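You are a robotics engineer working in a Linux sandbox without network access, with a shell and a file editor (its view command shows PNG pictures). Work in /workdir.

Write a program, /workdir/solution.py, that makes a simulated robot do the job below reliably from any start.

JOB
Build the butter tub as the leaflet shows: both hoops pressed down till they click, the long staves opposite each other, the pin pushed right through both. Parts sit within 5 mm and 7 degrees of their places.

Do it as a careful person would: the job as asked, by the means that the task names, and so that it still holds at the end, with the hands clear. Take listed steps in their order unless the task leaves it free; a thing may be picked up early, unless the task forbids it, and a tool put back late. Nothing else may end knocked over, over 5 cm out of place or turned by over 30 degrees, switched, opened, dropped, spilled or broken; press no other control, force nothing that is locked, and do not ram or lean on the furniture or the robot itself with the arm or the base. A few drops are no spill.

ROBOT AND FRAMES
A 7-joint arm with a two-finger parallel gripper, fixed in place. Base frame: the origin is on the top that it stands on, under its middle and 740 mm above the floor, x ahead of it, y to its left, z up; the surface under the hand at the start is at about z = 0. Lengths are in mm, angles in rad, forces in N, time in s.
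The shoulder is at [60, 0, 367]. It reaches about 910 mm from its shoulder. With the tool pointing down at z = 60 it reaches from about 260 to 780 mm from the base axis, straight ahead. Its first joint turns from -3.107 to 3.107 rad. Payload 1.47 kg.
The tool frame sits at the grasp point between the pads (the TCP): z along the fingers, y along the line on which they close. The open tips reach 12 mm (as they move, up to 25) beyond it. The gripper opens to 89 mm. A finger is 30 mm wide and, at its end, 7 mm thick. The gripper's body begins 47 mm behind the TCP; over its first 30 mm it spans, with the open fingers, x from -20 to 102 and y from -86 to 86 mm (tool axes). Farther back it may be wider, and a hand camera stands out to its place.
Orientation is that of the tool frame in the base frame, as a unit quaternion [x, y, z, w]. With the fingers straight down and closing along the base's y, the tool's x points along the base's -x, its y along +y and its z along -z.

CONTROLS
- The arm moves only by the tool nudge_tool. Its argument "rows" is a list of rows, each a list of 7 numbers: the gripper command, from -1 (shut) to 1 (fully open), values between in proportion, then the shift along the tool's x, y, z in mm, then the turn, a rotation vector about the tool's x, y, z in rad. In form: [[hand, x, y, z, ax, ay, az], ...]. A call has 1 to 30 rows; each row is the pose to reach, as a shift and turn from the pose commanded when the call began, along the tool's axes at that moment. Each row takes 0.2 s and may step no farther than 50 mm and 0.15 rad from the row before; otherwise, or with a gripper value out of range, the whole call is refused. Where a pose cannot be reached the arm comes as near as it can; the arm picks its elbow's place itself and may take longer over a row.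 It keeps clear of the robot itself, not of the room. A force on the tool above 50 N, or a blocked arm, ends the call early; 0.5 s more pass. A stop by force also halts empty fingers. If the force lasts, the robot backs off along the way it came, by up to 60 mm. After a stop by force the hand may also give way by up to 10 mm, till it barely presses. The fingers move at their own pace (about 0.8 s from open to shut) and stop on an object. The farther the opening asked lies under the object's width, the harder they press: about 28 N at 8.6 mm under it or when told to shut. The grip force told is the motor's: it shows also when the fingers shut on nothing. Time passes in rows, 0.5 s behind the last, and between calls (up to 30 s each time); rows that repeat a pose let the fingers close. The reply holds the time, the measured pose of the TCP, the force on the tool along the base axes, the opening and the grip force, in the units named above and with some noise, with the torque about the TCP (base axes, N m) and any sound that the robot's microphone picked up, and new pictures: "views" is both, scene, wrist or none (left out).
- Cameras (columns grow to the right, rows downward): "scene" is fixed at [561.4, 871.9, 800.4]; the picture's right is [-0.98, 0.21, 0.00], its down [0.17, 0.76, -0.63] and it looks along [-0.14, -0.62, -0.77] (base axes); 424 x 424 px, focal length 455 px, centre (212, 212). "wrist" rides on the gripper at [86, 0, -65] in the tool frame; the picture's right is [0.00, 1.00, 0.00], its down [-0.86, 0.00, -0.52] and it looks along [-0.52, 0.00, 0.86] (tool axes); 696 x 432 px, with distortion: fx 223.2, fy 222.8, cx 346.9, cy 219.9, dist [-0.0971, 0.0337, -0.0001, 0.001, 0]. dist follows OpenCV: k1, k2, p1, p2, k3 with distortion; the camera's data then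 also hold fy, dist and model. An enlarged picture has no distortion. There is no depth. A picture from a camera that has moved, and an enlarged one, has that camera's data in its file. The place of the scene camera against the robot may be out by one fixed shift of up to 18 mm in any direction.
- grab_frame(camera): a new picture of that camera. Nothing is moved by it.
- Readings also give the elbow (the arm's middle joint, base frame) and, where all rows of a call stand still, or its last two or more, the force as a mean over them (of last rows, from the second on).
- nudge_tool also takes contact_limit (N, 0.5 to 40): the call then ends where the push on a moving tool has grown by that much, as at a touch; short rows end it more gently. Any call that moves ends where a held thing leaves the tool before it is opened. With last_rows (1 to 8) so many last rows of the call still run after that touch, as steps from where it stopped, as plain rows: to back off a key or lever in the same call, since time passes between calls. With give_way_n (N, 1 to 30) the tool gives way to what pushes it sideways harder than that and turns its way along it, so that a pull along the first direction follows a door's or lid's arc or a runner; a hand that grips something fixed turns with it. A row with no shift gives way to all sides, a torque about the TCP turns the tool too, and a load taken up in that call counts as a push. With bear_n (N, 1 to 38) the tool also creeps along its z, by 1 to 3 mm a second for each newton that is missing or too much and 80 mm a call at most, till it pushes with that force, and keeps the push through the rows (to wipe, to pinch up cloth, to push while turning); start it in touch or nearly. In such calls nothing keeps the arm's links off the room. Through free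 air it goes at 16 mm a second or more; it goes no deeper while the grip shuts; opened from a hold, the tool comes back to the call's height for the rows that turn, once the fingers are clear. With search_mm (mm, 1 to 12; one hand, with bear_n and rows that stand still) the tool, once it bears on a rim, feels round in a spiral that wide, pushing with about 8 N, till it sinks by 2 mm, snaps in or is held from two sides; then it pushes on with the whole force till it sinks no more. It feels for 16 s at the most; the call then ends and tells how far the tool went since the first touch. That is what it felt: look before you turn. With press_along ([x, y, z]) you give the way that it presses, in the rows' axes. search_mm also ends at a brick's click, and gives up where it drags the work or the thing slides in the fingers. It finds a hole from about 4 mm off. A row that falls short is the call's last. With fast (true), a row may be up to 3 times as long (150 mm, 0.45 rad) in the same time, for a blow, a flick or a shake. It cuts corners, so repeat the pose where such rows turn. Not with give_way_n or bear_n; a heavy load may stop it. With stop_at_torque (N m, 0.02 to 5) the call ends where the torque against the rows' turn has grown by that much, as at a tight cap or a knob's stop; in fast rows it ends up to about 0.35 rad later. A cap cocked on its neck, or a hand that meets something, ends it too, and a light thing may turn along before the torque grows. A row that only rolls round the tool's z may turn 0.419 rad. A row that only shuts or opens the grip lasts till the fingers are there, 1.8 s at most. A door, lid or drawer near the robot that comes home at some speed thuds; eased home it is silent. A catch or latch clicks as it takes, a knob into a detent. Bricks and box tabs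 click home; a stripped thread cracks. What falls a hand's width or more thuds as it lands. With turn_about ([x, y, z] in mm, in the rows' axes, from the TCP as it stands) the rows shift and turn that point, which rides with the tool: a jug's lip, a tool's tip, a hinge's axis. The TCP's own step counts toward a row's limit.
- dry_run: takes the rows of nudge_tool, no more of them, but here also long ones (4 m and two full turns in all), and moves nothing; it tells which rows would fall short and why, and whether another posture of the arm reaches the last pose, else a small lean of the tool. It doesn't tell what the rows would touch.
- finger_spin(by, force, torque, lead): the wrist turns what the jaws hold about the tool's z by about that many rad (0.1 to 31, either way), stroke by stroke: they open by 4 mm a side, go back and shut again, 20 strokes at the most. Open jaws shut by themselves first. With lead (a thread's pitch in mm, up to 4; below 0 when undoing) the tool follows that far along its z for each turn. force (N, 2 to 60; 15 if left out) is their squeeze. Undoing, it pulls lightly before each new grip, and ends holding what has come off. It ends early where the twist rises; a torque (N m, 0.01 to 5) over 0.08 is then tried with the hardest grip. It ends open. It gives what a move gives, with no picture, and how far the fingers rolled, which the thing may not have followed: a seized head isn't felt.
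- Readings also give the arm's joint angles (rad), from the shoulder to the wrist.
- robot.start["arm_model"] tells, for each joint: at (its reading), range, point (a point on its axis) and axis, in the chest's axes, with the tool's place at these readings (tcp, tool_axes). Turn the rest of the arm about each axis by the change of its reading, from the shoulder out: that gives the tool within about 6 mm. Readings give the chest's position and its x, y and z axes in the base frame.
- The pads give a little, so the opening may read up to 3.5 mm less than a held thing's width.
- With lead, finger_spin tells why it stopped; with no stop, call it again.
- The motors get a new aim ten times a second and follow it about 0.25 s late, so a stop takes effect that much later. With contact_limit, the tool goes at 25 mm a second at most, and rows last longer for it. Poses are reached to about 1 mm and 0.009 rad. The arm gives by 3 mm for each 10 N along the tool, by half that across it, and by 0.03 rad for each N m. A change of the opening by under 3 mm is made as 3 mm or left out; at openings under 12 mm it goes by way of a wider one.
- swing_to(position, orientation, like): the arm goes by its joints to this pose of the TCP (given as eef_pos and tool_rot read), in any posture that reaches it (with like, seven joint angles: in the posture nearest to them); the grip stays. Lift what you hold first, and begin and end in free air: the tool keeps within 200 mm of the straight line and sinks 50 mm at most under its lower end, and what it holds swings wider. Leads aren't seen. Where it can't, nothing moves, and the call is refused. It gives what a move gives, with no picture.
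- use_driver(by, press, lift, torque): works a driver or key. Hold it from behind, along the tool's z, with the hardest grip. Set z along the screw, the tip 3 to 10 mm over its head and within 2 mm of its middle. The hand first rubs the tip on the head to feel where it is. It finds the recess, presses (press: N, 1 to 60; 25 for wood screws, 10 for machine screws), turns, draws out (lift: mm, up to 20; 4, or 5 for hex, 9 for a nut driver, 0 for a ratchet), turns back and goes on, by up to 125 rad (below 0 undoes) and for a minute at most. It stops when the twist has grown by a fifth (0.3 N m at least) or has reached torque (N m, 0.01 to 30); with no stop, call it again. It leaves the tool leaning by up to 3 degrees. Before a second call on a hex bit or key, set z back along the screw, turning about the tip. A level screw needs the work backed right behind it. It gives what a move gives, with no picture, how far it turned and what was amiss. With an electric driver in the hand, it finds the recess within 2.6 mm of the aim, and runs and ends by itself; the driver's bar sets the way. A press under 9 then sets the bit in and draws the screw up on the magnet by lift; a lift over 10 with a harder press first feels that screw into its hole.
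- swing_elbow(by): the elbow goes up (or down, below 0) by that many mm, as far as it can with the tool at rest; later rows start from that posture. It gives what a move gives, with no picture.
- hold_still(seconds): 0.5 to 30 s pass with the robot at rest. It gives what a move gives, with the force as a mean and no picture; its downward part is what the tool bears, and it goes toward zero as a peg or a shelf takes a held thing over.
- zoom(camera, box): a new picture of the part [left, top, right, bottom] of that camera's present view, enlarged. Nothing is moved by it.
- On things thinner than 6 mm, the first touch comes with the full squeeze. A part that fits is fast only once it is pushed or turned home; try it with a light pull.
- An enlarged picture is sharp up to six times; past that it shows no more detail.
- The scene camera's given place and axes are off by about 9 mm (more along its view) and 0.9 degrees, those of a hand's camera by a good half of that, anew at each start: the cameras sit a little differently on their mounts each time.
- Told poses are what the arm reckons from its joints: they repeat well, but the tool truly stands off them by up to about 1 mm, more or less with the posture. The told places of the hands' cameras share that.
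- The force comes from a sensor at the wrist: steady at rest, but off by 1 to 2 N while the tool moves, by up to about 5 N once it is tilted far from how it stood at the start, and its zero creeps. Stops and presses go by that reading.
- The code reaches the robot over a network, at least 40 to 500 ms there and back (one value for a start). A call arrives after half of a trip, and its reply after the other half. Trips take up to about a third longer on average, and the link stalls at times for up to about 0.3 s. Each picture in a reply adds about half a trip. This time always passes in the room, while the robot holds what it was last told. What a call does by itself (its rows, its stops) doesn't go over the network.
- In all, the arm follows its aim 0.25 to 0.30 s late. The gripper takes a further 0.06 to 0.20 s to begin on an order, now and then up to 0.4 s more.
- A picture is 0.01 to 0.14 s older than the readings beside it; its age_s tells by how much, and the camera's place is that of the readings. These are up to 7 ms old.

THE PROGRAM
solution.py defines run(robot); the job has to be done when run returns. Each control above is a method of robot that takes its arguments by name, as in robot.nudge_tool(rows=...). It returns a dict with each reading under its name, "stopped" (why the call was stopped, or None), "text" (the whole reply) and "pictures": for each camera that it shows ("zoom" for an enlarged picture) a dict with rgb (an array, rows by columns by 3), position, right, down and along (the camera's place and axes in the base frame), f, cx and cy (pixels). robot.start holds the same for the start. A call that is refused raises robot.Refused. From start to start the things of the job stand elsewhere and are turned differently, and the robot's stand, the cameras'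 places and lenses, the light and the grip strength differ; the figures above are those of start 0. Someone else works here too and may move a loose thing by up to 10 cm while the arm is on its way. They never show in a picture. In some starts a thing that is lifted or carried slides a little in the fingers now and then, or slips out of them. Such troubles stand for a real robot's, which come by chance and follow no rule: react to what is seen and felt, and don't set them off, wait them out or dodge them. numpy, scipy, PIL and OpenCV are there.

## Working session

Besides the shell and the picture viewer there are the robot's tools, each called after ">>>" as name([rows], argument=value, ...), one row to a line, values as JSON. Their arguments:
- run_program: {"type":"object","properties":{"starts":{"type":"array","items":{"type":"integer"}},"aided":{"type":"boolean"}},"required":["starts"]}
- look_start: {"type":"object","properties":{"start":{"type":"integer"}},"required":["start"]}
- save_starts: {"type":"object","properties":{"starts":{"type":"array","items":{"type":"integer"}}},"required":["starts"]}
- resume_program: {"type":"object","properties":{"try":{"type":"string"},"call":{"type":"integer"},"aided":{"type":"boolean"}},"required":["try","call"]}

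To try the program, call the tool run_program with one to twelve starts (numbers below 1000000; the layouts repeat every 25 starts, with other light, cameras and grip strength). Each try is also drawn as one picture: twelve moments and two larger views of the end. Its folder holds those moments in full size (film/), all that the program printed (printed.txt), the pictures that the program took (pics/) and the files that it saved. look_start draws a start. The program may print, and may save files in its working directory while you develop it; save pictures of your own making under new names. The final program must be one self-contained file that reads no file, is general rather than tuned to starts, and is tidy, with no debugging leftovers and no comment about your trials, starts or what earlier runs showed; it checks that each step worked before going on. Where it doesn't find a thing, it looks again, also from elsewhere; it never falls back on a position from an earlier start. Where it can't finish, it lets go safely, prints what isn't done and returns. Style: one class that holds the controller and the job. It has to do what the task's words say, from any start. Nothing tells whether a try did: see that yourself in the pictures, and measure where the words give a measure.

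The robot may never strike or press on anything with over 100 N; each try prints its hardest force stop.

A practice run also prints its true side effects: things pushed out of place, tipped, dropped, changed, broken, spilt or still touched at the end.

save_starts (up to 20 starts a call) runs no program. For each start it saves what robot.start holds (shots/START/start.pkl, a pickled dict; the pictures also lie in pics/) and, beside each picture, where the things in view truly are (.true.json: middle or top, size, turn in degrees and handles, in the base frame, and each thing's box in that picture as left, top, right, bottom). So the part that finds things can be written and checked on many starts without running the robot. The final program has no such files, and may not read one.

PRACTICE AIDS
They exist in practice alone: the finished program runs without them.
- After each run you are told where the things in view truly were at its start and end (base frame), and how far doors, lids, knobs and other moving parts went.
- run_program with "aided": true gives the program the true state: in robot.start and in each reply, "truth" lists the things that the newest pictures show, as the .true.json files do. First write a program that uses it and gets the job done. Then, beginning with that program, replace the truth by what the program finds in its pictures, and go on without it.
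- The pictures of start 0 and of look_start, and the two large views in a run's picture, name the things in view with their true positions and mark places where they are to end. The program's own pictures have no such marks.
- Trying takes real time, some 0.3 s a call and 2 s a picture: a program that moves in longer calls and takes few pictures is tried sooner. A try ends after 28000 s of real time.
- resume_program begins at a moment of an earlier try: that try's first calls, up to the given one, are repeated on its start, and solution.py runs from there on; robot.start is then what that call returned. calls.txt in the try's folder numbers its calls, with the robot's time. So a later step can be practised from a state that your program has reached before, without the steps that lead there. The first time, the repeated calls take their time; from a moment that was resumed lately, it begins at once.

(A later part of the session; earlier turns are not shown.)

```bash
cd /workdir; ls runs/004_start16 runs/004_start16/pics; cat > dev/sheet.py <<'E'
import sys,cv2,numpy as np
out=sys.argv[1]; cols=int(sys.argv[2]); sc=float(sys.argv[3]); fs=sys.argv[4:]
ims=[cv2.imread(f) for f in fs]
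ims=[cv2.resize(i,None,fx=sc,fy=sc,interpolation=cv2.INTER_CUBIC if sc>1 else cv2.INTER_AREA) for i in ims]
h=max(i.shape[0] for i in ims); w=max(i.shape[1] for i in ims)
rows=(len(ims)+cols-1)//cols
S=np.zeros((rows*h,cols*w,3),np.uint8)
for k,i in enumerate(ims):
    cv2.putText(i,fs[k].split('/')[-1][:-4],(3,12),0,0.45,(0,255,255),1)
    S[k//cols*h:k//cols*h+i.shape[0],k%cols*w:k%cols*w+i.shape[1]]=i
cv2.imwrite(out,S)
E
f=(runs/004_start16/pics/*zoom*.png); python3 dev/sheet.py dev/a.png 2 1.8 ${f[@]:1:4}; python3 dev/sheet.py dev/b.png 3 1.3 ${f[0]} ${f[@]:5}
```

```text
runs/004_start16:
calls.txt
film
film.png
pics
printed.txt
solution.py

runs/004_start16/pics:
000_scene.json
000_scene.png
000_wrist.json
000_wrist.png
001_zoom.json
001_zoom.png
002_zoom.json
002_zoom.png
003_zoom.json
003_zoom.png
004_zoom.json
004_zoom.png
005_zoom.json
005_zoom.png
006_zoom.json
006_zoom.png
007_zoom.json
007_zoom.png
008_zoom.json
008_zoom.png
009_zoom.json
009_zoom.png
010_zoom.json
010_zoom.png
```

View /workdir/dev/a.png

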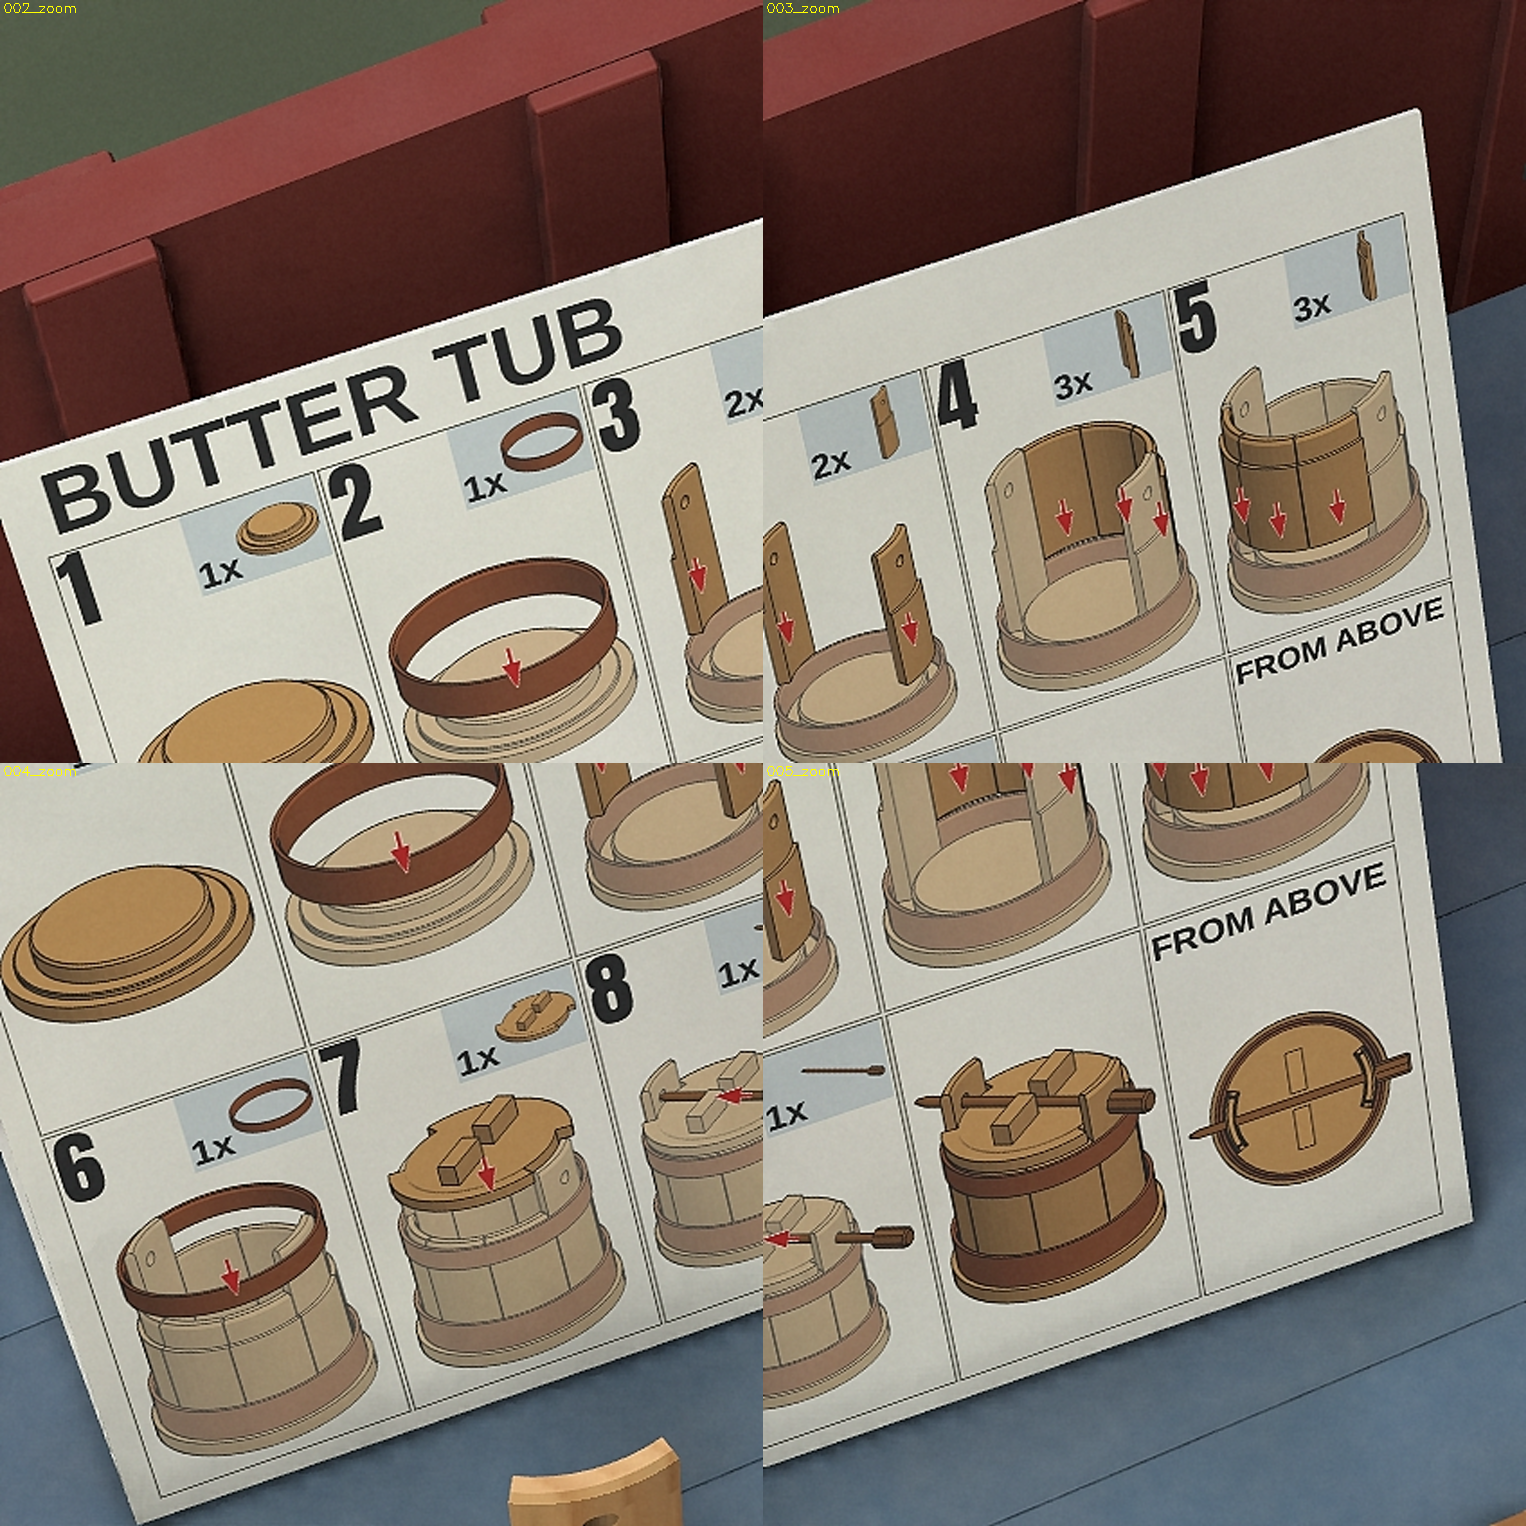

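View /workdir/dev/b.png

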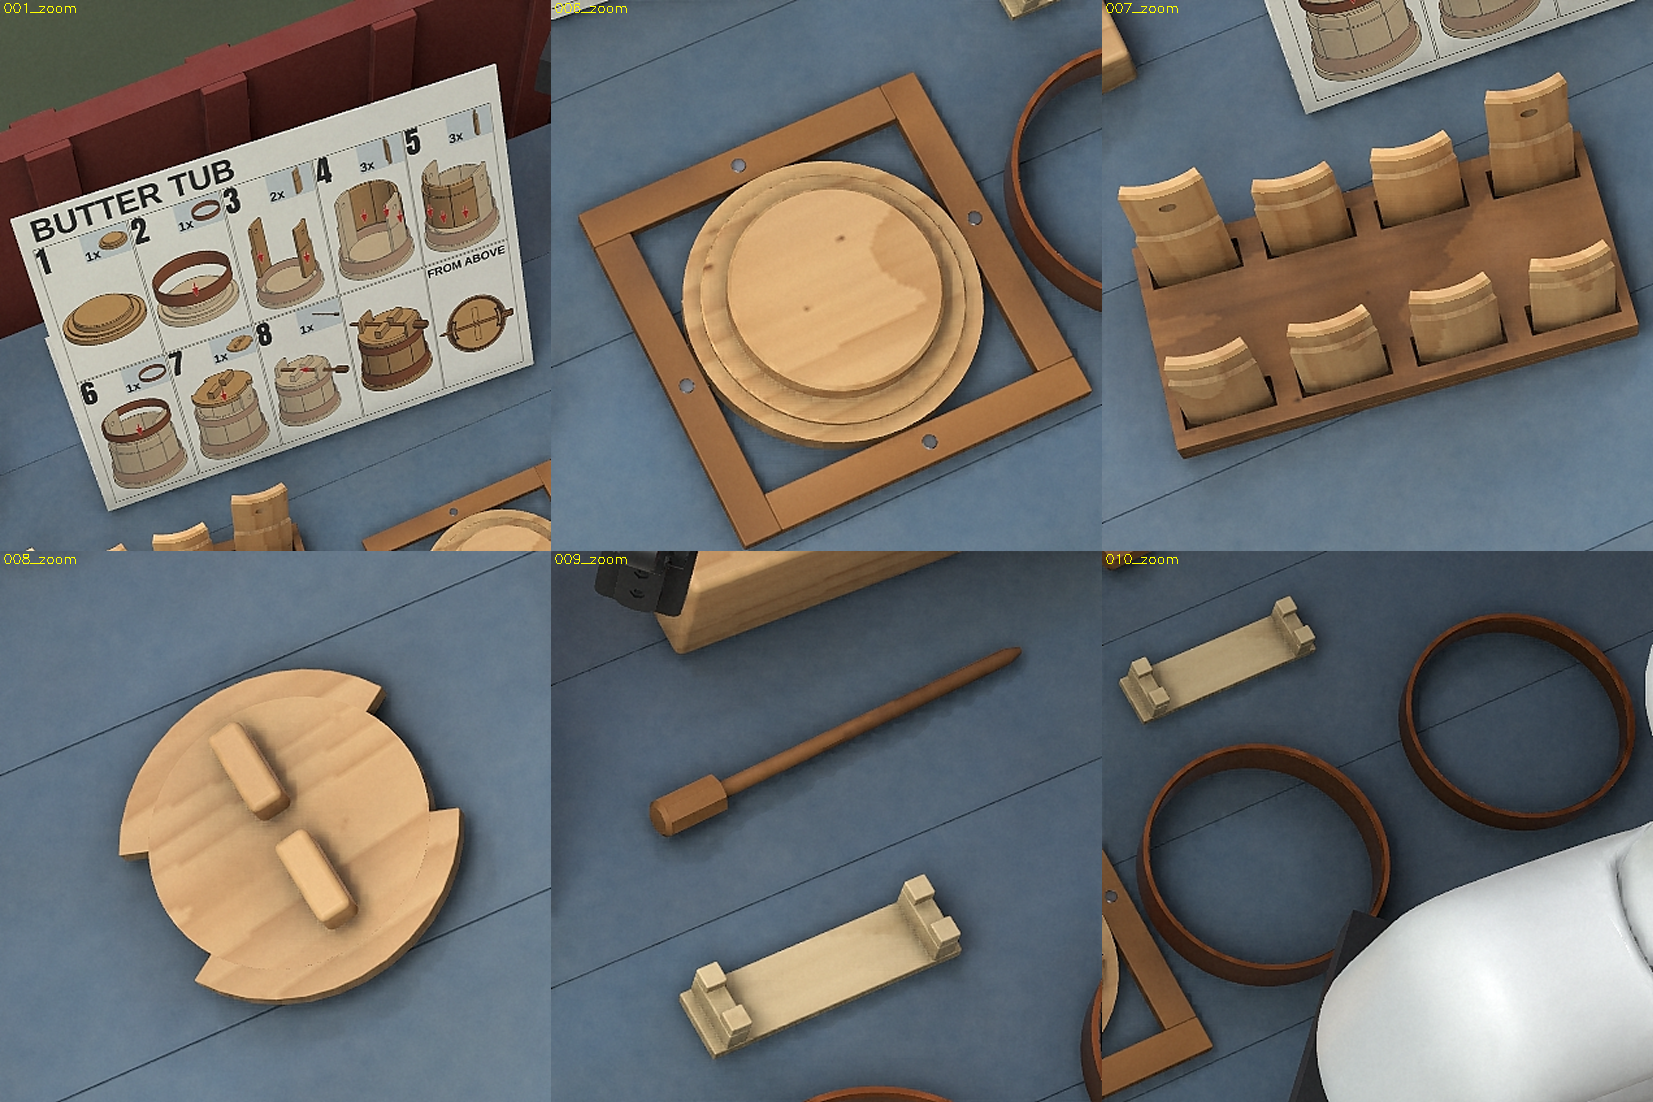

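```bash
cd /workdir; cat > dev/mount.py <<'E'
import pickle,numpy as np
from scipy.spatial.transform import Rotation as Ro
np.set_printoptions(precision=4,suppress=True,linewidth=160)
for s in range(0,25,3):
    d=pickle.load(open(f'shots/{s}/start.pkl','rb'))
    w=d['pictures']['wrist']; R=Ro.from_quat(d['tool_rot']).as_matrix()
    C=np.c_[w['right'],w['down'],w['along']]
    print(s,R.T@(w['position']-d['eef_pos']),(R.T@C).T.ravel(),w['f'],w['fy'],w['cx'],w['cy'],w['dist'],w['rgb'].shape, d['joint angles'])
E
python3 dev/mount.py
cat > dev/base.py <<'E'
import numpy as np, pickle
from scipy.spatial.transform import Rotation as Ro
np.set_printoptions(precision=3,suppress=True,linewidth=170)
def down(yaw):
    c,s=np.cos(yaw),np.sin(yaw)
    return np.array([[c,s,0],[s,-c,0],[0,0,-1.]])
class B:
    def __init__(s,robot):
        s.r=robot; s.last=robot.start; s.p,s.R=s.pose(); s.g=1.; s.shots=[]
    def pose(s):
        return np.array(s.last['eef_pos'],float),Ro.from_quat(s.last['tool_rot']).as_matrix()
    def rows(s,p,R,step=45,n=None):
        d=s.R.T@(np.array(p)-s.p); w=Ro.from_matrix(s.R.T@R).as_rotvec()
        n=n or int(max(1,np.ceil(np.linalg.norm(d)/step),np.ceil(np.linalg.norm(w)/.14)))
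        return [[s.g,*map(float,d*k/n),*map(float,w*k/n)] for k in range(1,n+1)]
    def go(s,p,R=None,step=45,hold=1,**kw):
        R=s.R if R is None else R
        rows=s.rows(p,R,step); rows+= [rows[-1]]*min(hold,30-len(rows))
        s.last=s.r.nudge_tool(rows=rows,**kw)
        s.p,s.R=np.array(p,float),R
        a,b=s.pose()
        print('go',s.p,'err',a-s.p,Ro.from_matrix(b@R.T).as_rotvec(),'F',s.last['wrist_force'],'q',s.last['joint angles'],s.last['stopped'],s.last['clock'])
        if s.last['stopped']: print(s.last['text']); s.p,s.R=a,b
        return s.last
    def swing(s,p,R,like=None):
        kw={} if like is None else dict(like=list(map(float,like)))
        s.last=s.r.swing_to(position=list(map(float,p)),orientation=list(map(float,Ro.from_matrix(R).as_quat())),**kw)
        s.p,s.R=np.array(p,float),R
        a,b=s.pose()
        print('swing',s.p,'err',a-s.p,Ro.from_matrix(b@R.T).as_rotvec(),'q',s.last['joint angles'],s.last['stopped'],s.last['clock'])
    def grip(s,g):
        s.g=g; s.last=s.r.nudge_tool(rows=[[g,0,0,0,0,0,0]]*2); print('grip',g,s.last['opening'],s.last['grip_force'],s.last['wrist_force'])
    def grab(s,cam='wrist'):
        r=s.r.grab_frame(camera=cam); s.pic=r['pictures'][cam]; return r
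    def zoom(s,box,cam='wrist'):
        r=s.r.zoom(camera=cam,box=[float(b) for b in box]); return r
def proj(c,P):
    C=np.c_[c['right'],c['down'],c['along']]; q=(np.asarray(P,float)-c['position'])@C
    x,y=q[...,0]/q[...,2],q[...,1]/q[...,2]
    if 'dist' in c:
        k1,k2,p1,p2,k3=c['dist']; r2=x*x+y*y; f=1+k1*r2+k2*r2*r2
        x,y=x*f+2*p1*x*y+p2*(r2+2*x*x),y*f+p1*(r2+2*y*y)+2*p2*x*y
    return np.stack([c['f']*x+c['cx'],c.get('fy',c['f'])*y+c['cy']],-1)
E
cat > solution.py <<'E'
import sys; sys.path.insert(0,'/workdir/dev')
from base import *
def run(robot):
    b=B(robot)
    print(robot.start['truth'][:2])
    r=robot.dry_run(rows=[[1,100,0,200,0,0,0],[1,300,-300,250,0,0,0]]); print(r)
    c=np.array([318,7,20.])
    for yaw in (np.pi-0.6, np.pi/2,0,-np.pi/2):
        R=down(yaw)
        b.go(c+[0,0,170]+R[:,0]*50,R) if yaw!=np.pi-.6 else (b.swing([368,7,300],R), b.go(c+[0,0,170]+R[:,0]*50,R))
        r=b.grab(); u=proj(b.pic,c)
        z=b.zoom([u[0]-110,u[1]-68,u[0]+110,u[1]+68]); print(z['text'], {k:(v if k!='rgb' else v.shape) for k,v in z['pictures']['zoom'].items()})
    print(b.last)
    print({k:v for k,v in r.items() if k not in('pictures','truth')})
E
```

```text
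0 [ 87.0992   0.4742 -65.6   ] [ 0.0006  1.      0.0021 -0.856   0.0016 -0.5171 -0.5171 -0.0015  0.856 ] 223.2 222.8 346.9 219.9 [-0.0971  0.0337 -0.0001  0.001   0.    ] (432, 696, 3) [0.504, 0.065, 0.166, 2.0, -0.012, 1.079, -2.468]
3 [ 85.5994   0.3712 -65.5   ] [-0.0013  1.      0.0005 -0.8562 -0.0009 -0.5167 -0.5167 -0.001   0.8562] 223.2 222.8 346.9 219.9 [-0.0971  0.0337 -0.0001  0.001   0.    ] (432, 696, 3) [-1.025, -0.325, 0.087, 2.304, 0.03, 1.161, 2.187]
6 [ 86.6731  -0.7223 -65.4754] [-0.0016  1.      0.0011 -0.8559 -0.0008 -0.5172 -0.5172 -0.0016  0.8559] 223.2 222.8 346.9 219.9 [-0.0971  0.0337 -0.0001  0.001   0.    ] (432, 696, 3) [0.723, -0.218, 0.099, 2.325, 0.024, 1.031, -2.337]
9 [ 85.8   0.7 -65.5] [-0.0005  1.      0.0001 -0.8559 -0.0003 -0.5172 -0.5172 -0.0004  0.8559] 223.2 222.8 346.9 219.9 [-0.0971  0.0337 -0.0001  0.001   0.    ] (432, 696, 3) [-1.11, -0.44, 0.077, 2.449, 0.037, 1.131, 2.087]
12 [ 86.7   0.4 -65.4] [ 0.      1.      0.0009 -0.8572  0.0006 -0.5149 -0.5149 -0.0008  0.8572] 223.2 222.8 346.9 219.9 [-0.0971  0.0337 -0.0001  0.001   0.    ] (432, 696, 3) [-1.426, 0.602, 1.702, 2.016, -0.627, 1.278, -2.634]
15 [ 85.9   0.  -65.4] [-0.0008  1.     -0.0009 -0.8554 -0.0011 -0.518  -0.518   0.0003  0.8554] 223.2 222.8 346.9 219.9 [-0.0971  0.0337 -0.0001  0.001   0.    ] (432, 696, 3) [0.742, -0.11, 0.105, 2.26, 0.014, 0.991, -2.302]
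18 [ 86.9993   0.5048 -65.3993] [-0.0004  1.      0.0006 -0.8553 -0.0001 -0.5181 -0.5181 -0.0006  0.8554] 223.2 222.8 346.9 219.9 [-0.0971  0.0337 -0.0001  0.001   0.    ] (432, 696, 3) [-0.44, 0.031, -0.171, 2.012, 0.007, 1.098, 2.525]
21 [ 85.5   0.  -65.8] [ 0.      1.      0.0008 -0.8561  0.0004 -0.5168 -0.5168 -0.0006  0.8561] 223.2 222.8 346.9 219.9 [-0.0971  0.0337 -0.0001  0.001   0.    ] (432, 696, 3) [1.66, -0.552, -1.148, 2.257, -0.541, 1.189, -2.344]
24 [ 85.8694   0.     -65.3719] [ 0.0012  1.      0.0012 -0.8559  0.0016 -0.5169 -0.5169 -0.0004  0.8559] 223.2 222.8 346.9 219.9 [-0.0971  0.0337 -0.0001  0.001   0.    ] (432, 696, 3) [0.569, -0.056, 0.105, 2.049, 0.005, 1.148, -2.471]
```

>>> run_program(starts=[0], aided=true)

```text
start 0: the program ran to its end; ended at 14 s after 14 calls; force stops 0; side effects: none; picture: runs/005_start0/film.png
truly, at the start (base frame, mm): long stave middle [648.0, 208.0, 77.0], turned -136.0 degrees; short stave middle [585.0, 272.0, 58.0], turned -136.0 degrees; short stave middle [535.0, 224.0, 58.0], turned -136.0 degrees; short stave middle [485.0, 175.0, 58.0], turned -136.0 degrees; long stave middle [498.0, 61.0, 77.0], turned -136.0 degrees; short stave middle [435.0, 126.0, 58.0], turned -136.0 degrees; short stave middle [598.0, 159.0, 58.0], turned -136.0 degrees; short stave middle [548.0, 110.0, 58.0], turned -136.0 degrees; tub lid middle [602.0, 479.0, 17.0], turned 97.0 degrees; locking pin middle [264.0, -239.0, 22.0], turned -115.0 degrees; wide hoop middle [180.0, -138.0, 14.0], turned -134.0 degrees; narrow hoop middle [12.0, -265.0, 10.0], turned -172.0 degrees; stave stand middle [541.0, 167.0, 11.0], turned -136.0 degrees; tub bottom middle [318.0, 7.0, 15.0], turned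 -135.0 degrees
truly, at the end (base frame, mm): long stave middle [648.0, 208.0, 77.0], turned -136.0 degrees; short stave middle [585.0, 272.0, 58.0], turned -136.0 degrees; short stave middle [535.0, 224.0, 58.0], turned -136.0 degrees; short stave middle [485.0, 175.0, 58.0], turned -136.0 degrees; long stave middle [498.0, 61.0, 77.0], turned -136.0 degrees; short stave middle [435.0, 126.0, 58.0], turned -136.0 degrees; short stave middle [598.0, 159.0, 58.0], turned -136.0 degrees; short stave middle [548.0, 110.0, 58.0], turned -136.0 degrees; tub lid middle [602.0, 479.0, 17.0], turned 97.0 degrees; locking pin middle [264.0, -239.0, 22.0], turned -115.0 degrees; wide hoop middle [180.0, -138.0, 14.0], turned -134.0 degrees; narrow hoop middle [12.0, -265.0, 10.0], turned -172.0 degrees; tub bottom middle [318.0, 7.0, 15.0], turned -135.0 degrees; pin rest middle [266.0, -236.0, 12.0], turned -115.0 degrees; tub leaflet middle [598.0, -89.0, 133.0], turned -132.0 degrees; stave stand middle [541.0, 167.0, 11.0], turned -136.0 degrees
lbow': [-21.1, 83.0, 641.1], "joints allow a turn about the tool's z of": [2.443, -5.236], 'chest position': [-0.1, -0.0, 366.9], 'chest axes': [[1.0, 0.0, 0.0], [0.0, 1.0, 0.0], [0.0, 0.0, 1.0]], 'truth': [{'name': 'long stave', 'centre': [648.0, 208.0, 77.0], 'size': [51.0, 15.0, 138.0], 'yaw': -136.0, 'tilt': 0, 'foot_top_z': [8.0, 146.0]}, {'name': 'short stave', 'centre': [585.0, 272.0, 58.0], 'size': [51.0, 15.0, 100.0], 'yaw': -136.0, 'tilt': 0, 'foot_top_z': [8.0, 108.0]}, {'name': 'short stave', 'centre': [535.0, 224.0, 58.0], 'size': [51.0, 15.0, 100.0], 'yaw': -136.0, 'tilt': 0, 'foot_top_z': [8.0, 108.0]}, {'name': 'short stave', 'centre': [485.0, 175.0, 58.0], 'size': [51.0, 15.0, 100.0], 'yaw': -136.0, 'tilt': 0, 'foot_top_z':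 [8.0, 108.0]}, {'name': 'long stave', 'centre': [498.0, 61.0, 77.0], 'size': [51.0, 15.0, 138.0], 'yaw': -136.0, 'tilt': 0, 'foot_top_z': [8.0, 146.0]}, {'name': 'short stave', 'centre': [435.0, 126.0, 58.0], 'size': [51.0, 15.0, 100.0], 'yaw': -136.0, 'tilt': 0, 'foot_top_z': [8.0, 108.0]}, {'name': 'short stave', 'centre': [598.0, 159.0, 58.0], 'size': [51.0, 15.0, 100.0], 'yaw': -136.0, 'tilt': 0, 'foot_top_z': [8.0, 108.0]}, {'name': 'short stave', 'centre': [548.0, 110.0, 58.0], 'size': [51.0, 15.0, 100.0], 'yaw': -136.0, 'tilt': 0, 'foot_top_z': [8.0, 108.0]}, {'name': 'tub lid', 'centre': [602.0, 479.0, 17.0], 'size': [118.0, 132.0, 34.0], 'yaw': 97.0, 'tilt': 0, 'foot_top_z': [0.0, 34.0]}, {'name': 'locking pin', 'centre': [264.0, -239.0, 22.0], 'size': [189.0, 18.0, 18.0], 'yaw': -115.0, 'tilt': 0, 'foot_top_z': [13.0, 31.0]}, {'name': 'wide hoop', 'centre': [180.0, -138.0, 14.0], 'size': [145.0, 145.0, 28.0], 'yaw': -134.0, 'tilt': 0, 'foot_top_z': [0.0, 28.0]}, {'name': 'narrow hoop', 'centre': [12.0, -265.0, 10.0], 'size': [138.0, 138.0, 19.0], 'yaw': -172.0, 'tilt': 0, 'foot_top_z': [0.0, 19.0]}, {'name': 'tub bottom', 'centre': [318.0, 7.0, 15.0], 'size': [152.0, 152.0, 30.0], 'yaw': -135.0, 'tilt': 0, 'foot_top_z': [0.0, 30.0]}, {'name': 'pin rest', 'centre': [266.0, -236.0, 12.0], 'size': [120.0, 32.0, 24.0], 'yaw': -115.0, 'tilt': 0, 'foot_top_z': [0.0, 24.0]}, {'name': 'tub leaflet', 'centre': [598.0, -89.0, 133.0], 'size': [420.0, 193.0, 265.0], 'yaw': -132.0, 'tilt': 0, 'foot_top_z': [0.0, 265.0]}, {'name': 'stave stand', 'centre': [541.0, 167.0, 11.0], 'size': [280.0, 130.0, 22.0], 'yaw': -136.0, 'tilt': 0, 'foot_top_z': [0.0, 22.0]}], 'pictures': {}}
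{'stopped': None, 'text': 'taken', 'taken': ''}
```

```bash
cd /workdir; cut -c1-1200 runs/005_start0/printed.txt; cat runs/005_start0/calls.txt | cut -c1-200; python3 dev/sheet.py dev/a.png 2 1.2 runs/005_start0/pics/00[1-8]*.png
```

```text
[{'name': 'long stave', 'centre': [648.0, 208.0, 77.0], 'size': [51.0, 15.0, 138.0], 'yaw': -136.0, 'tilt': 0, 'foot_top_z': [8.0, 146.0]}, {'name': 'short stave', 'centre': [585.0, 272.0, 58.0], 'size': [51.0, 15.0, 100.0], 'yaw': -136.0, 'tilt': 0, 'foot_top_z': [8.0, 108.0]}]
{'stopped': None, 'text': "would fall short: row 2 (row 2: the arm would meet the robot's body; short by 125.0 mm and 0.0 rad; no clear posture reaches the last pose from here)", 'would fall short': "row 2 (row 2: the arm would meet the robot's body; short by 125.0 mm and 0.0 rad; no clear posture reaches the last pose from here)", 'truth': [{'name': 'long stave', 'centre': [648.0, 208.0, 77.0], 'size': [51.0, 15.0, 138.0], 'yaw': -136.0, 'tilt': 0, 'foot_top_z': [8.0, 146.0]}, {'name': 'short stave', 'centre': [585.0, 272.0, 58.0], 'size': [51.0, 15.0, 100.0], 'yaw': -136.0, 'tilt': 0, 'foot_top_z': [8.0, 108.0]}, {'name': 'short stave', 'centre': [535.0, 224.0, 58.0], 'size': [51.0, 15.0, 100.0], 'yaw': -136.0, 'tilt': 0, 'foot_top_z': [8.0, 108.0]}, {'name': 'short stave', 'centre': [485.0, 175.0, 58.0], 'size': [51.0, 15.0, 100.0], 'yaw': -136.0, 'tilt': 0, 'foot_top_z': [8.0, 108.0]}, {'name': 'long stave', 'centre': [498.0, 61.0, 77.0], 'size': [51.0, 15.0, 138.0], 'yaw': -136.0, 'tilt': 0, 'foot_top_z': [8.0, 146.0]}, {'name': 'short stave', 'centre': [435.0, 126.0, 58.0], 'size': [51.0, 15.0, 100.0], 'yaw': -136.0, 'tilt': 0, 'foot_top_z': [8.0, 108.0]}, {'name': 'short sta
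swing [368.   7. 300.] err [ 0.  -0.3 -0.2] [ 0.006 -0.002  0.001] q [0.229, -0.548, -0.192, 2.616, -0.108, 1.066, -2.428] None 1.6
go [276.733  35.232 190.   ] err [-0.233  0.368 -0.6  ] [-0.001 -0.002  0.001] F [-0.3, 0.1, 0.1] q [0.255, -0.731, -0.124, 3.074, -0.117, 0.798, -2.299] None 3.3
3.07 times; it has an f, cx and cy of its own {'position': array([204.6,  84.6, 255.3]), 'right': array([0.563, 0.827, 0.   ]), 'down': array([ 0.707, -0.481,  0.519]), 'along': array([ 0.429, -0.292, -0.855]), 'f': 684.2, 'cx': 349.4, 'cy': 228.4, 'age_s': 0.038, 'rgb': (434, 696, 3)}
go [318.  57. 190.] err [ 0.7  0.4 -0.5] [-0.003  0.    -0.003] F [0.1, 0.0, -0.3] q [0.133, -0.482, 0.103, 2.93, 0.07, 0.693, -1.4] None 6.0
3.07 times; it has an f, cx and cy of its own {'position': array([318. , 144.1, 255. ]), 'right': array([1.   , 0.001, 0.   ]), 'down': array([ 0.001, -0.853,  0.521]), 'along': array([ 0.001, -0.521, -0.853]), 'f': 684.2, 'cx': 348.9, 'cy': 231.4, 'age_s': 0.054, 'rgb': (434, 696, 3)}
go [368.   7. 190.] err [0.2 0.5 0.2] [ 0.    -0.002  0.   ] F [-0.4, 0.0, -0.2] q [-0.274, -0.318, 0.321, 2.791, 0.162, 0.658, -0.096] None 9.7
3.07 times; it has an f, cx and cy of its own {'position': array([453.6,   7.9, 255.6]), 'right': array([ 0.002, -1.   ,  0.001]), 'down': array([-0.857, -0.002,  0.516]), 'along': array([-0.516, -0.002, -0.857]), 'f': 684.2, 'cx': 347.7, 'cy': 231.0, 'age_s': 0.031, 'rgb': (434, 696, 3)}
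go [318. -43. 190.] err [-0.4 -0.1  0.2] [0.    0.    0.003] F [0.2, 0.1, 0.0] q [-0.581, -0.548, 0.492, 2.93, 0.372, 0.738, 1.136] None 13.5
3.07 times; it has an f, cx and cy of its own {'position': array([ 317.6, -129.1,  255.8]), 'right': array([-1.   , -0.004, -0.   ]), 'down': array([-0.004,  0.857,  0.515]), 'along': array([-0.002,  0.515, -0.857]), 'f': 684.2, 'cx': 351.1, 'cy': 229.5, 'age_s': 0.025, 'rgb': (434, 696, 3)}
{'stopped': None, 'text': "clock: 13.5\neef_pos: [317.6, -43.1, 190.2]\ntool_rot: [0.708, -0.706, 0.0, 0.0]\nwrist_force: [0.2, 0.1, 0.0]\nmoment: [-0.02, 0.03, 0.0]\nopening: 88.7\ngrip_force: 0.2\njoint angles: [-0.581, -0.548, 0.492, 2.93, 0.372, 0.738, 1.136]\nelbow: [-21.1, 83.0, 641.1]\njoints allow a turn about the tool's z of: [2.443, -5.236]\nchest position: [-0.1, -0.0, 366.9]\nchest axes: [[1.0, 0.0, 0.0], [0.0, 1.0, 0.0], [0.0, 0.0, 1.0]]", 'clock': 13.5, 'eef_pos': [317.6, -43.1, 190.2], 'tool_rot': [0.708, -0.706, 0.0, 0.0], 'wrist_force': [0.2, 0.1, 0.0], 'moment': [-0.02, 0.03, 0.0], 'opening': 88.7, 'grip_force': 0.2, 'joint angles': [-0.581, -0.548, 0.492, 2.93, 0.372, 0.738, 1.136], 'elbow': [-21.1, 83.0, 641.1], "joints allow a turn about the tool's z of": [2.443, -5.236], 'chest position': [-0.1, -0.0, 366.9], 'chest axes': [[1.0, 0.0, 0.0], [0.0, 1.0, 0.0], [0.0, 0.0, 1.0]], 'truth': [{'name': 'long stave', 'centre': [648.0, 208.0, 77.0], 'size': [51.0, 15.0, 138.0], 'yaw': -136.0, 'tilt': 0, 'foot_top_z': [8.0, 146.0]}, {'name': 'short stave', 'centre': [585.0, 272.0, 58.0], 'size': [51.0, 15.0, 100.0], 'yaw': -136.0, 'tilt': 0, 'foot_top_z': [8.0, 108.0]}, {
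{'stopped': None, 'text': 'taken', 'taken': ''}
1 0.1 s dry_run
2 1.6 s swing_to
3 3.3 s nudge_tool
4 3.4 s grab_frame
5 3.6 s zoom
6 6.0 s nudge_tool
7 6.2 s grab_frame
8 6.4 s zoom
9 9.7 s nudge_tool
10 9.9 s grab_frame
11 10.1 s zoom
12 13.5 s nudge_tool
13 13.6 s grab_frame
14 13.8 s zoom
```

View /workdir/dev/a.png

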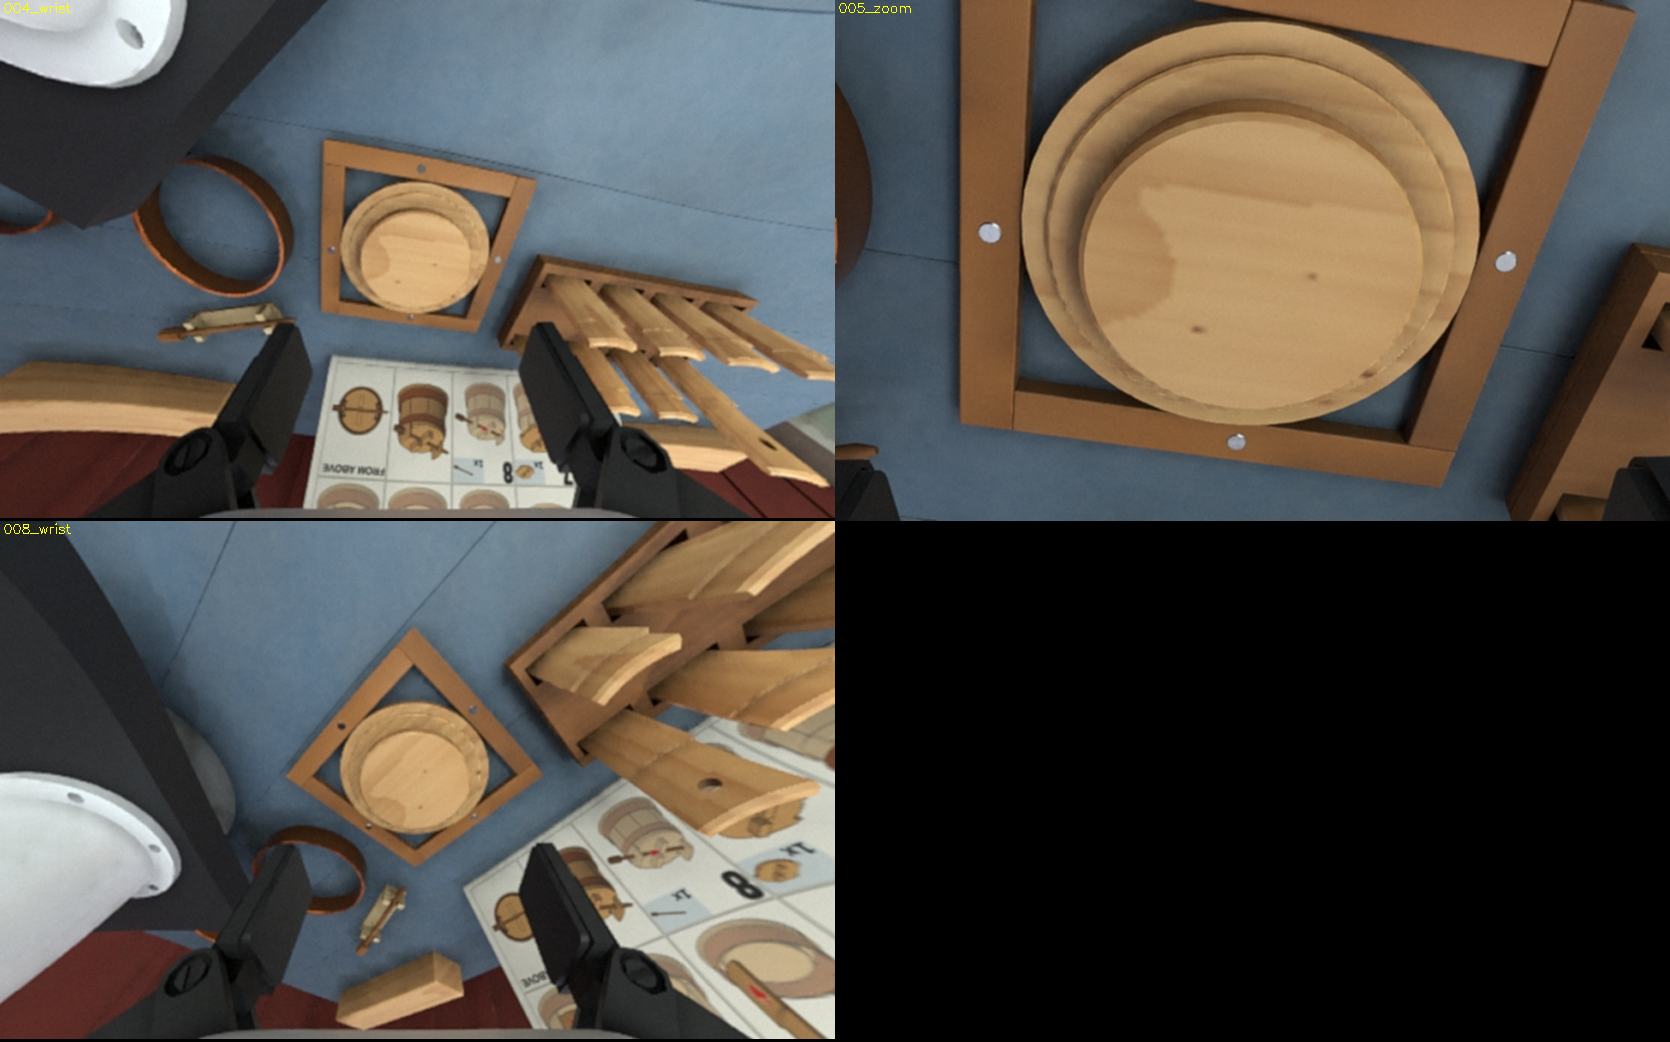

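```bash
cd /workdir; cat > dev/tab.py <<'E'
import json,pickle,numpy as np
for s in range(25):
    T={}
    for c in('scene','wrist'):
        for x in json.load(open(f'shots/{s}/pics/000_{c}.true.json'))['things']:
            T[x['name']]=x
    if 'tub bottom' not in T: print(s,'no bottom'); continue
    b=T['tub bottom']; a=np.radians(b['yaw']); M=np.array([[np.cos(a),np.sin(a)],[-np.sin(a),np.cos(a)]])
    f=lambda p:np.round(M@(np.array(p[:2])-b['centre'][:2])).astype(int).tolist()
    print(s,'ax',f([60,0]),b['yaw'],' '.join(f"{n.split()[-1] if 'hoop' not in n else n[0]}{f(T[n]['centre'])}{(T[n]['yaw']-b['yaw']+180)%360-180:.0f}/{np.hypot(T[n]['centre'][0]-60,T[n]['centre'][1]):.0f}" for n in('stave stand','tub lid','wide hoop','narrow hoop','locking pin','tub leaflet') if n in T))
E
python3 dev/tab.py
cat > solution.py <<'E'
import sys; sys.path.insert(0,'/workdir/dev')
from base import *
def run(robot):
    b=B(robot)
    T=robot.start['truth']; sc=robot.start['pictures']['scene']
    for i in range(4):
        r=robot.hold_still(seconds=0.5); print(r['eef_pos'],r['tool_rot'],r['joint angles'],r['wrist_force']); r=b.grab(); print(b.pic['position'],b.pic['right'],b.pic['along'])
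    def show(P,half):
        u=proj(sc,P); b.zoom([u[0]-half,u[1]-half,u[0]+half,u[1]+half],'scene')
    st=[t for t in T if t['name']=='long stave'][0]
    print(st)
    a=np.radians(st['yaw']); c=np.array(st['centre']); R=down(a+np.pi)
    b.go([c[0],c[1],314],down(np.pi/2)); b.go([c[0],c[1],230],R); b.grab()
    b.grip(-0.2); b.go([c[0],c[1],170]); b.grab()
    b.go([c[0],c[1],135],contact_limit=8); b.grab(); b.grip(-1); b.grab()
    b.go([c[0],c[1],200]); b.grab()
    P=np.array([500,440,345.])
    b.go([c[0],c[1],345]);
    v=sc['position']-P; az=np.arctan2(v[1],v[0])
    for yaw in (az,az-np.pi/2):
        b.go(P,down(yaw)); 
        show(P-[0,0,60],85); show(P-[0,0,20],36); show(P-[0,0,60],36); show(P-[0,0,110],36)
    b.grab()
E
```

```text
0 ax [187, -177] -135.0 stand[-271, 45]-1/509 lid[-535, -133]-128/723 w[200, 5]1/183 n[409, -24]-37/269 pin[212, 136]20/314
1 ax [230, -210] -90.0 stand[-242, 89]4/559 lid[-471, -102]89/709 w[176, 2]5/219 n[369, -65]29/201 pin[267, 135]13/347
2 ax [238, -228] -135.0 stand[-275, 25]0/571 lid[-528, -79]97/779 w[206, 1]4/231 n[414, -54]22/247 pin[190, 204]9/435 leaflet[-135, 285]1/634
3 ax [88, -228] -135.0 lid[-571, 75]107/725 w[196, -13]-13/240 n[398, -78]10/344 pin[280, 115]0/393 leaflet[-126, 256]-9/529
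4 ax [138, -177] -135.0 stand[-255, 7]15/434 lid[-530, -24]141/686 w[185, -8]-14/176 n[380, -81]-21/261 pin[315, 184]-176/403 leaflet[-115, 238]5/487
5 ax [88, -228] -135.0 lid[-518, 54]40/668 w[173, -21]-2/224 n[383, -105]-26/319 pin[201, 133]-5/378 leaflet[-149, 286]1/566
6 ax [188, -228] -135.0 stand[-276, -120]4/477 lid[-520, -4]-98/742 w[187, -27]22/201 n[411, -78]-22/268 pin[212, 124]13/353
7 ax [88, -228] -135.0 stand[-264, 106]-6/485 lid[-499, -88]-33/603 w[174, -10]0/234 n[386, -89]4/329 pin[204, 160]28/404 leaflet[-129, 309]2/579
8 no bottom
9 ax [-170, -210] -90.0 lid[-556, -128]80/395 w[195, -70]-12/391 n[392, -53]3/584 pin[289, 215]-158/626
10 ax [-70, -210] -90.0 lid[-559, 15]158/538 w[190, -88]5/287 n[392, -79]-5/480 pin[187, 192]37/477 leaflet[-144, 278]-3/494
11 ax [170, -270] 180.0 stand[-277, -4]-2/520 lid[-461, -213]-81/634 w[190, -31]-25/240 n[407, -37]-14/332
12 ax [88, -228] -135.0 stand[-265, -107]16/373 lid[-431, 122]-71/625 n[394, -87]-5/337 pin[234, 118]5/375 leaflet[-1, 281]2/516
13 ax [130, -210] -90.0 stand[-255, 25]12/451 lid[-495, -120]99/631 w[176, -64]-9/153 n[398, -113]31/285 pin[220, 87]-9/310 leaflet[-106, 294]0/557
14 ax [137, -228] -135.0 lid[-554, -31]34/719 w[189, -25]18/209 n[385, -53]-14/303 pin[122, 119]-5/347 leaflet[-95, 299]1/576
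15 ax [230, -210] -90.0 stand[-288, 80]-21/594 lid[-546, -15]-87/800 w[194, -47]-4/167 n[380, -9]-1/251 pin[260, 111]9/322 leaflet[-49, 312]1/592
16 ax [137, -228] -135.0 lid[-583, 88]-169/786 w[175, -10]7/221 n[363, 9]-4/327 pin[283, 218]-176/469 leaflet[-78, 302]-4/572
17 ax [188, -228] -135.0 lid[-516, 57]4/759 w[172, -9]-3/219 n[389, -42]-19/273 pin[321, 216]-173/464 leaflet[-72, 303]-3/591
18 ax [88, -228] -135.0 lid[-551, -30]-124/668 w[185, -1]5/246 n[380, -124]20/310 pin[234, 114]-1/372 leaflet[-13, 282]-9/520
19 ax [-170, -210] -90.0 stand[-284, 31]10/267 w[180, -25]8/396 n[397, -111]-17/576 pin[262, 165]-176/572 leaflet[-125, 304]-3/516
20 ax [188, -228] -135.0 lid[-527, -21]-58/744 w[211, -53]-1/176 n[411, -46]21/287 pin[220, 100]-20/329 leaflet[-53, 281]1/563
21 ax [88, -228] -135.0 stand[-251, 69]-27/450 lid[-521, -107]29/621 w[182, -26]-15/222 pin[211, 153]20/400
22 no bottom
23 ax [-70, -210] -90.0 stand[-282, -52]23/264 lid[-579, -44]66/535 w[203, -99]-9/295 n[410, -80]-2/497 pin[261, 65]21/430 leaflet[-86, 287]7/497
24 no bottom
```

>>> run_program(starts=[21], aided=true)

```text
start 21: the program ran to its end; ended at 27 s after 32 calls; force stops 0; side effects: bt stave0 is still touched; picture: runs/006_start21/film.png
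truly, at the start (base frame, mm): long stave middle [623.0, 20.0, 77.0], turned -162.0 degrees; short stave middle [595.0, 105.0, 58.0], turned -162.0 degrees; short stave middle [529.0, 84.0, 58.0], turned -162.0 degrees; short stave middle [462.0, 62.0, 58.0], turned -162.0 degrees; long stave middle [423.0, -45.0, 77.0], turned -162.0 degrees; short stave middle [396.0, 41.0, 58.0], turned -162.0 degrees; short stave middle [556.0, -2.0, 58.0], turned -162.0 degrees; short stave middle [490.0, -23.0, 58.0], turned -162.0 degrees; tub lid middle [576.0, 345.0, 17.0], turned -106.0 degrees; locking pin middle [242.0, -356.0, 22.0], turned -115.0 degrees; wide hoop middle [136.0, -209.0, 14.0], turned -150.0 degrees; stave stand middle [509.0, 30.0, 11.0], turned -162.0 degrees; tub bottom middle [283.0, -99.0, 15.0], turned -135.0 degrees
truly, at the end (base frame, mm): long stave middle [512.0, 402.0, 287.0], turned 156.0 degrees; short stave middle [595.0, 105.0, 58.0], turned -162.0 degrees; short stave middle [529.0, 84.0, 58.0], turned -162.0 degrees; short stave middle [462.0, 62.0, 58.0], turned -162.0 degrees; long stave middle [423.0, -45.0, 77.0], turned -162.0 degrees; short stave middle [396.0, 41.0, 58.0], turned -162.0 degrees; short stave middle [556.0, -2.0, 58.0], turned -162.0 degrees; short stave middle [490.0, -23.0, 58.0], turned -162.0 degrees; tub lid middle [576.0, 345.0, 17.0], turned -106.0 degrees; locking pin middle [242.0, -356.0, 22.0], turned -115.0 degrees; wide hoop middle [136.0, -209.0, 14.0], turned -150.0 degrees; narrow hoop middle [-64.0, -294.0, 10.0], turned -118.0 degrees
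[440.9, 141.2, 314.8] [0.0, 1.0, 0.0, 0.0] [1.66, -0.552, -1.148, 2.257, -0.541, 1.189, -2.344] [-0.1, 0.0, -0.1]
[355.4 141.2 380.6] [ 0.     1.    -0.001] [ 0.517 -0.001 -0.856]
[440.9, 141.3, 314.8] [0.0, 1.0, 0.0, 0.0] [1.66, -0.552, -1.148, 2.257, -0.541, 1.189, -2.344] [0.0, -0.1, 0.1]
[355.4 141.2 380.6] [ 0.     1.    -0.001] [ 0.517 -0.001 -0.856]
[440.9, 141.2, 314.8] [0.0, 1.0, 0.0, 0.0] [1.66, -0.552, -1.148, 2.257, -0.541, 1.189, -2.344] [-0.1, 0.0, -0.1]
[355.4 141.2 380.6] [ 0.     1.    -0.001] [ 0.517 -0.001 -0.856]
[440.9, 141.2, 314.8] [0.0, 1.0, 0.0, 0.0] [1.66, -0.552, -1.148, 2.257, -0.541, 1.189, -2.344] [0.0, 0.0, 0.2]
[355.4 141.2 380.6] [ 0.     1.    -0.001] [ 0.517 -0.001 -0.856]
{'name': 'long stave', 'centre': [623.0, 20.0, 77.0], 'size': [51.0, 15.0, 138.0], 'yaw': -162.0, 'tilt': 0, 'foot_top_z': [8.0, 146.0]}
go [623.  20. 314.] err [-0.3 -0.4 -0.3] [-0.004  0.007 -0.003] F [-0.3, -0.1, 0.0] q [2.391, -0.513, -2.157, 1.639, -0.449, 1.243, -1.241] None 7.8
go [623.  20. 230.] err [-0.2 -0.6 -0.3] [ 0.    -0.002 -0.001] F [0.2, -0.3, 0.3] q [2.566, -0.515, -2.428, 1.778, -0.394, 0.995, -0.021] None 10.4
grip -0.2 35.5 0.1 [-0.1, -0.1, 0.1]
go [623.  20. 170.] err [-0.5  0.  -0.3] [0.    0.    0.001] F [0.1, -0.1, 0.2] q [2.609, -0.607, -2.492, 1.82, -0.466, 0.871, 0.024] None 13.2
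go [623.  20. 135.] err [-0.5 -0.3 -0.1] [ 0.    -0.002  0.001] F [-0.1, -0.2, 0.3] q [2.594, -0.691, -2.478, 1.824, -0.564, 0.822, 0.084] None 15.5
grip -1 10.0 28.4 [0.1, -0.6, 0.1]
go [623.  20. 200.] err [-0.5 -0.2  0.2] [ 0.002  0.    -0.001] F [0.0, -0.1, -0.1] q [2.522, -0.59, -2.377, 1.799, -0.49, 0.953, 0.04] None 18.5
go [623.  20. 345.] err [ 0.  -0.3  0.2] [ 0.002 -0.002  0.001] F [0.1, -0.2, -0.4] q [2.477, -0.428, -2.274, 1.59, -0.335, 1.281, -0.061] None 20.1
go [500. 440. 345.] err [ 11.7 -38.6   0.4] [ 0.006 -0.001 -0.087] F [-0.1, -0.2, -0.1] q [3.06, -1.063, -1.566, 1.302, -1.077, 1.7, 0.106] None 22.9
go [500. 440. 345.] err [ 11.5 -39.1  -0.1] [ 0.002 -0.    -0.085] F [-0.2, 0.1, -0.3] q [3.06, -1.002, -1.639, 1.311, -1.004, 1.653, 1.651] None 26.4
```

```bash
cd /workdir; ls runs/006_start21/pics/*.png; f=(runs/006_start21/pics/*zoom.png); python3 dev/sheet.py dev/a.png 4 1.0 ${f[@]}; f=(runs/006_start21/pics/*wrist.png); python3 dev/sheet.py dev/b.png 2 1.0 ${f[@]:5}
```

```text
runs/006_start21/pics/000_scene.png
runs/006_start21/pics/000_wrist.png
runs/006_start21/pics/002_wrist.png
runs/006_start21/pics/004_wrist.png
runs/006_start21/pics/006_wrist.png
runs/006_start21/pics/008_wrist.png
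runs/006_start21/pics/012_wrist.png
runs/006_start21/pics/016_wrist.png
runs/006_start21/pics/018_wrist.png
runs/006_start21/pics/020_wrist.png
runs/006_start21/pics/023_wrist.png
runs/006_start21/pics/026_zoom.png
runs/006_start21/pics/027_zoom.png
runs/006_start21/pics/028_zoom.png
runs/006_start21/pics/029_zoom.png
runs/006_start21/pics/032_zoom.png
runs/006_start21/pics/033_zoom.png
runs/006_start21/pics/034_zoom.png
runs/006_start21/pics/035_zoom.png
runs/006_start21/pics/036_wrist.png
```

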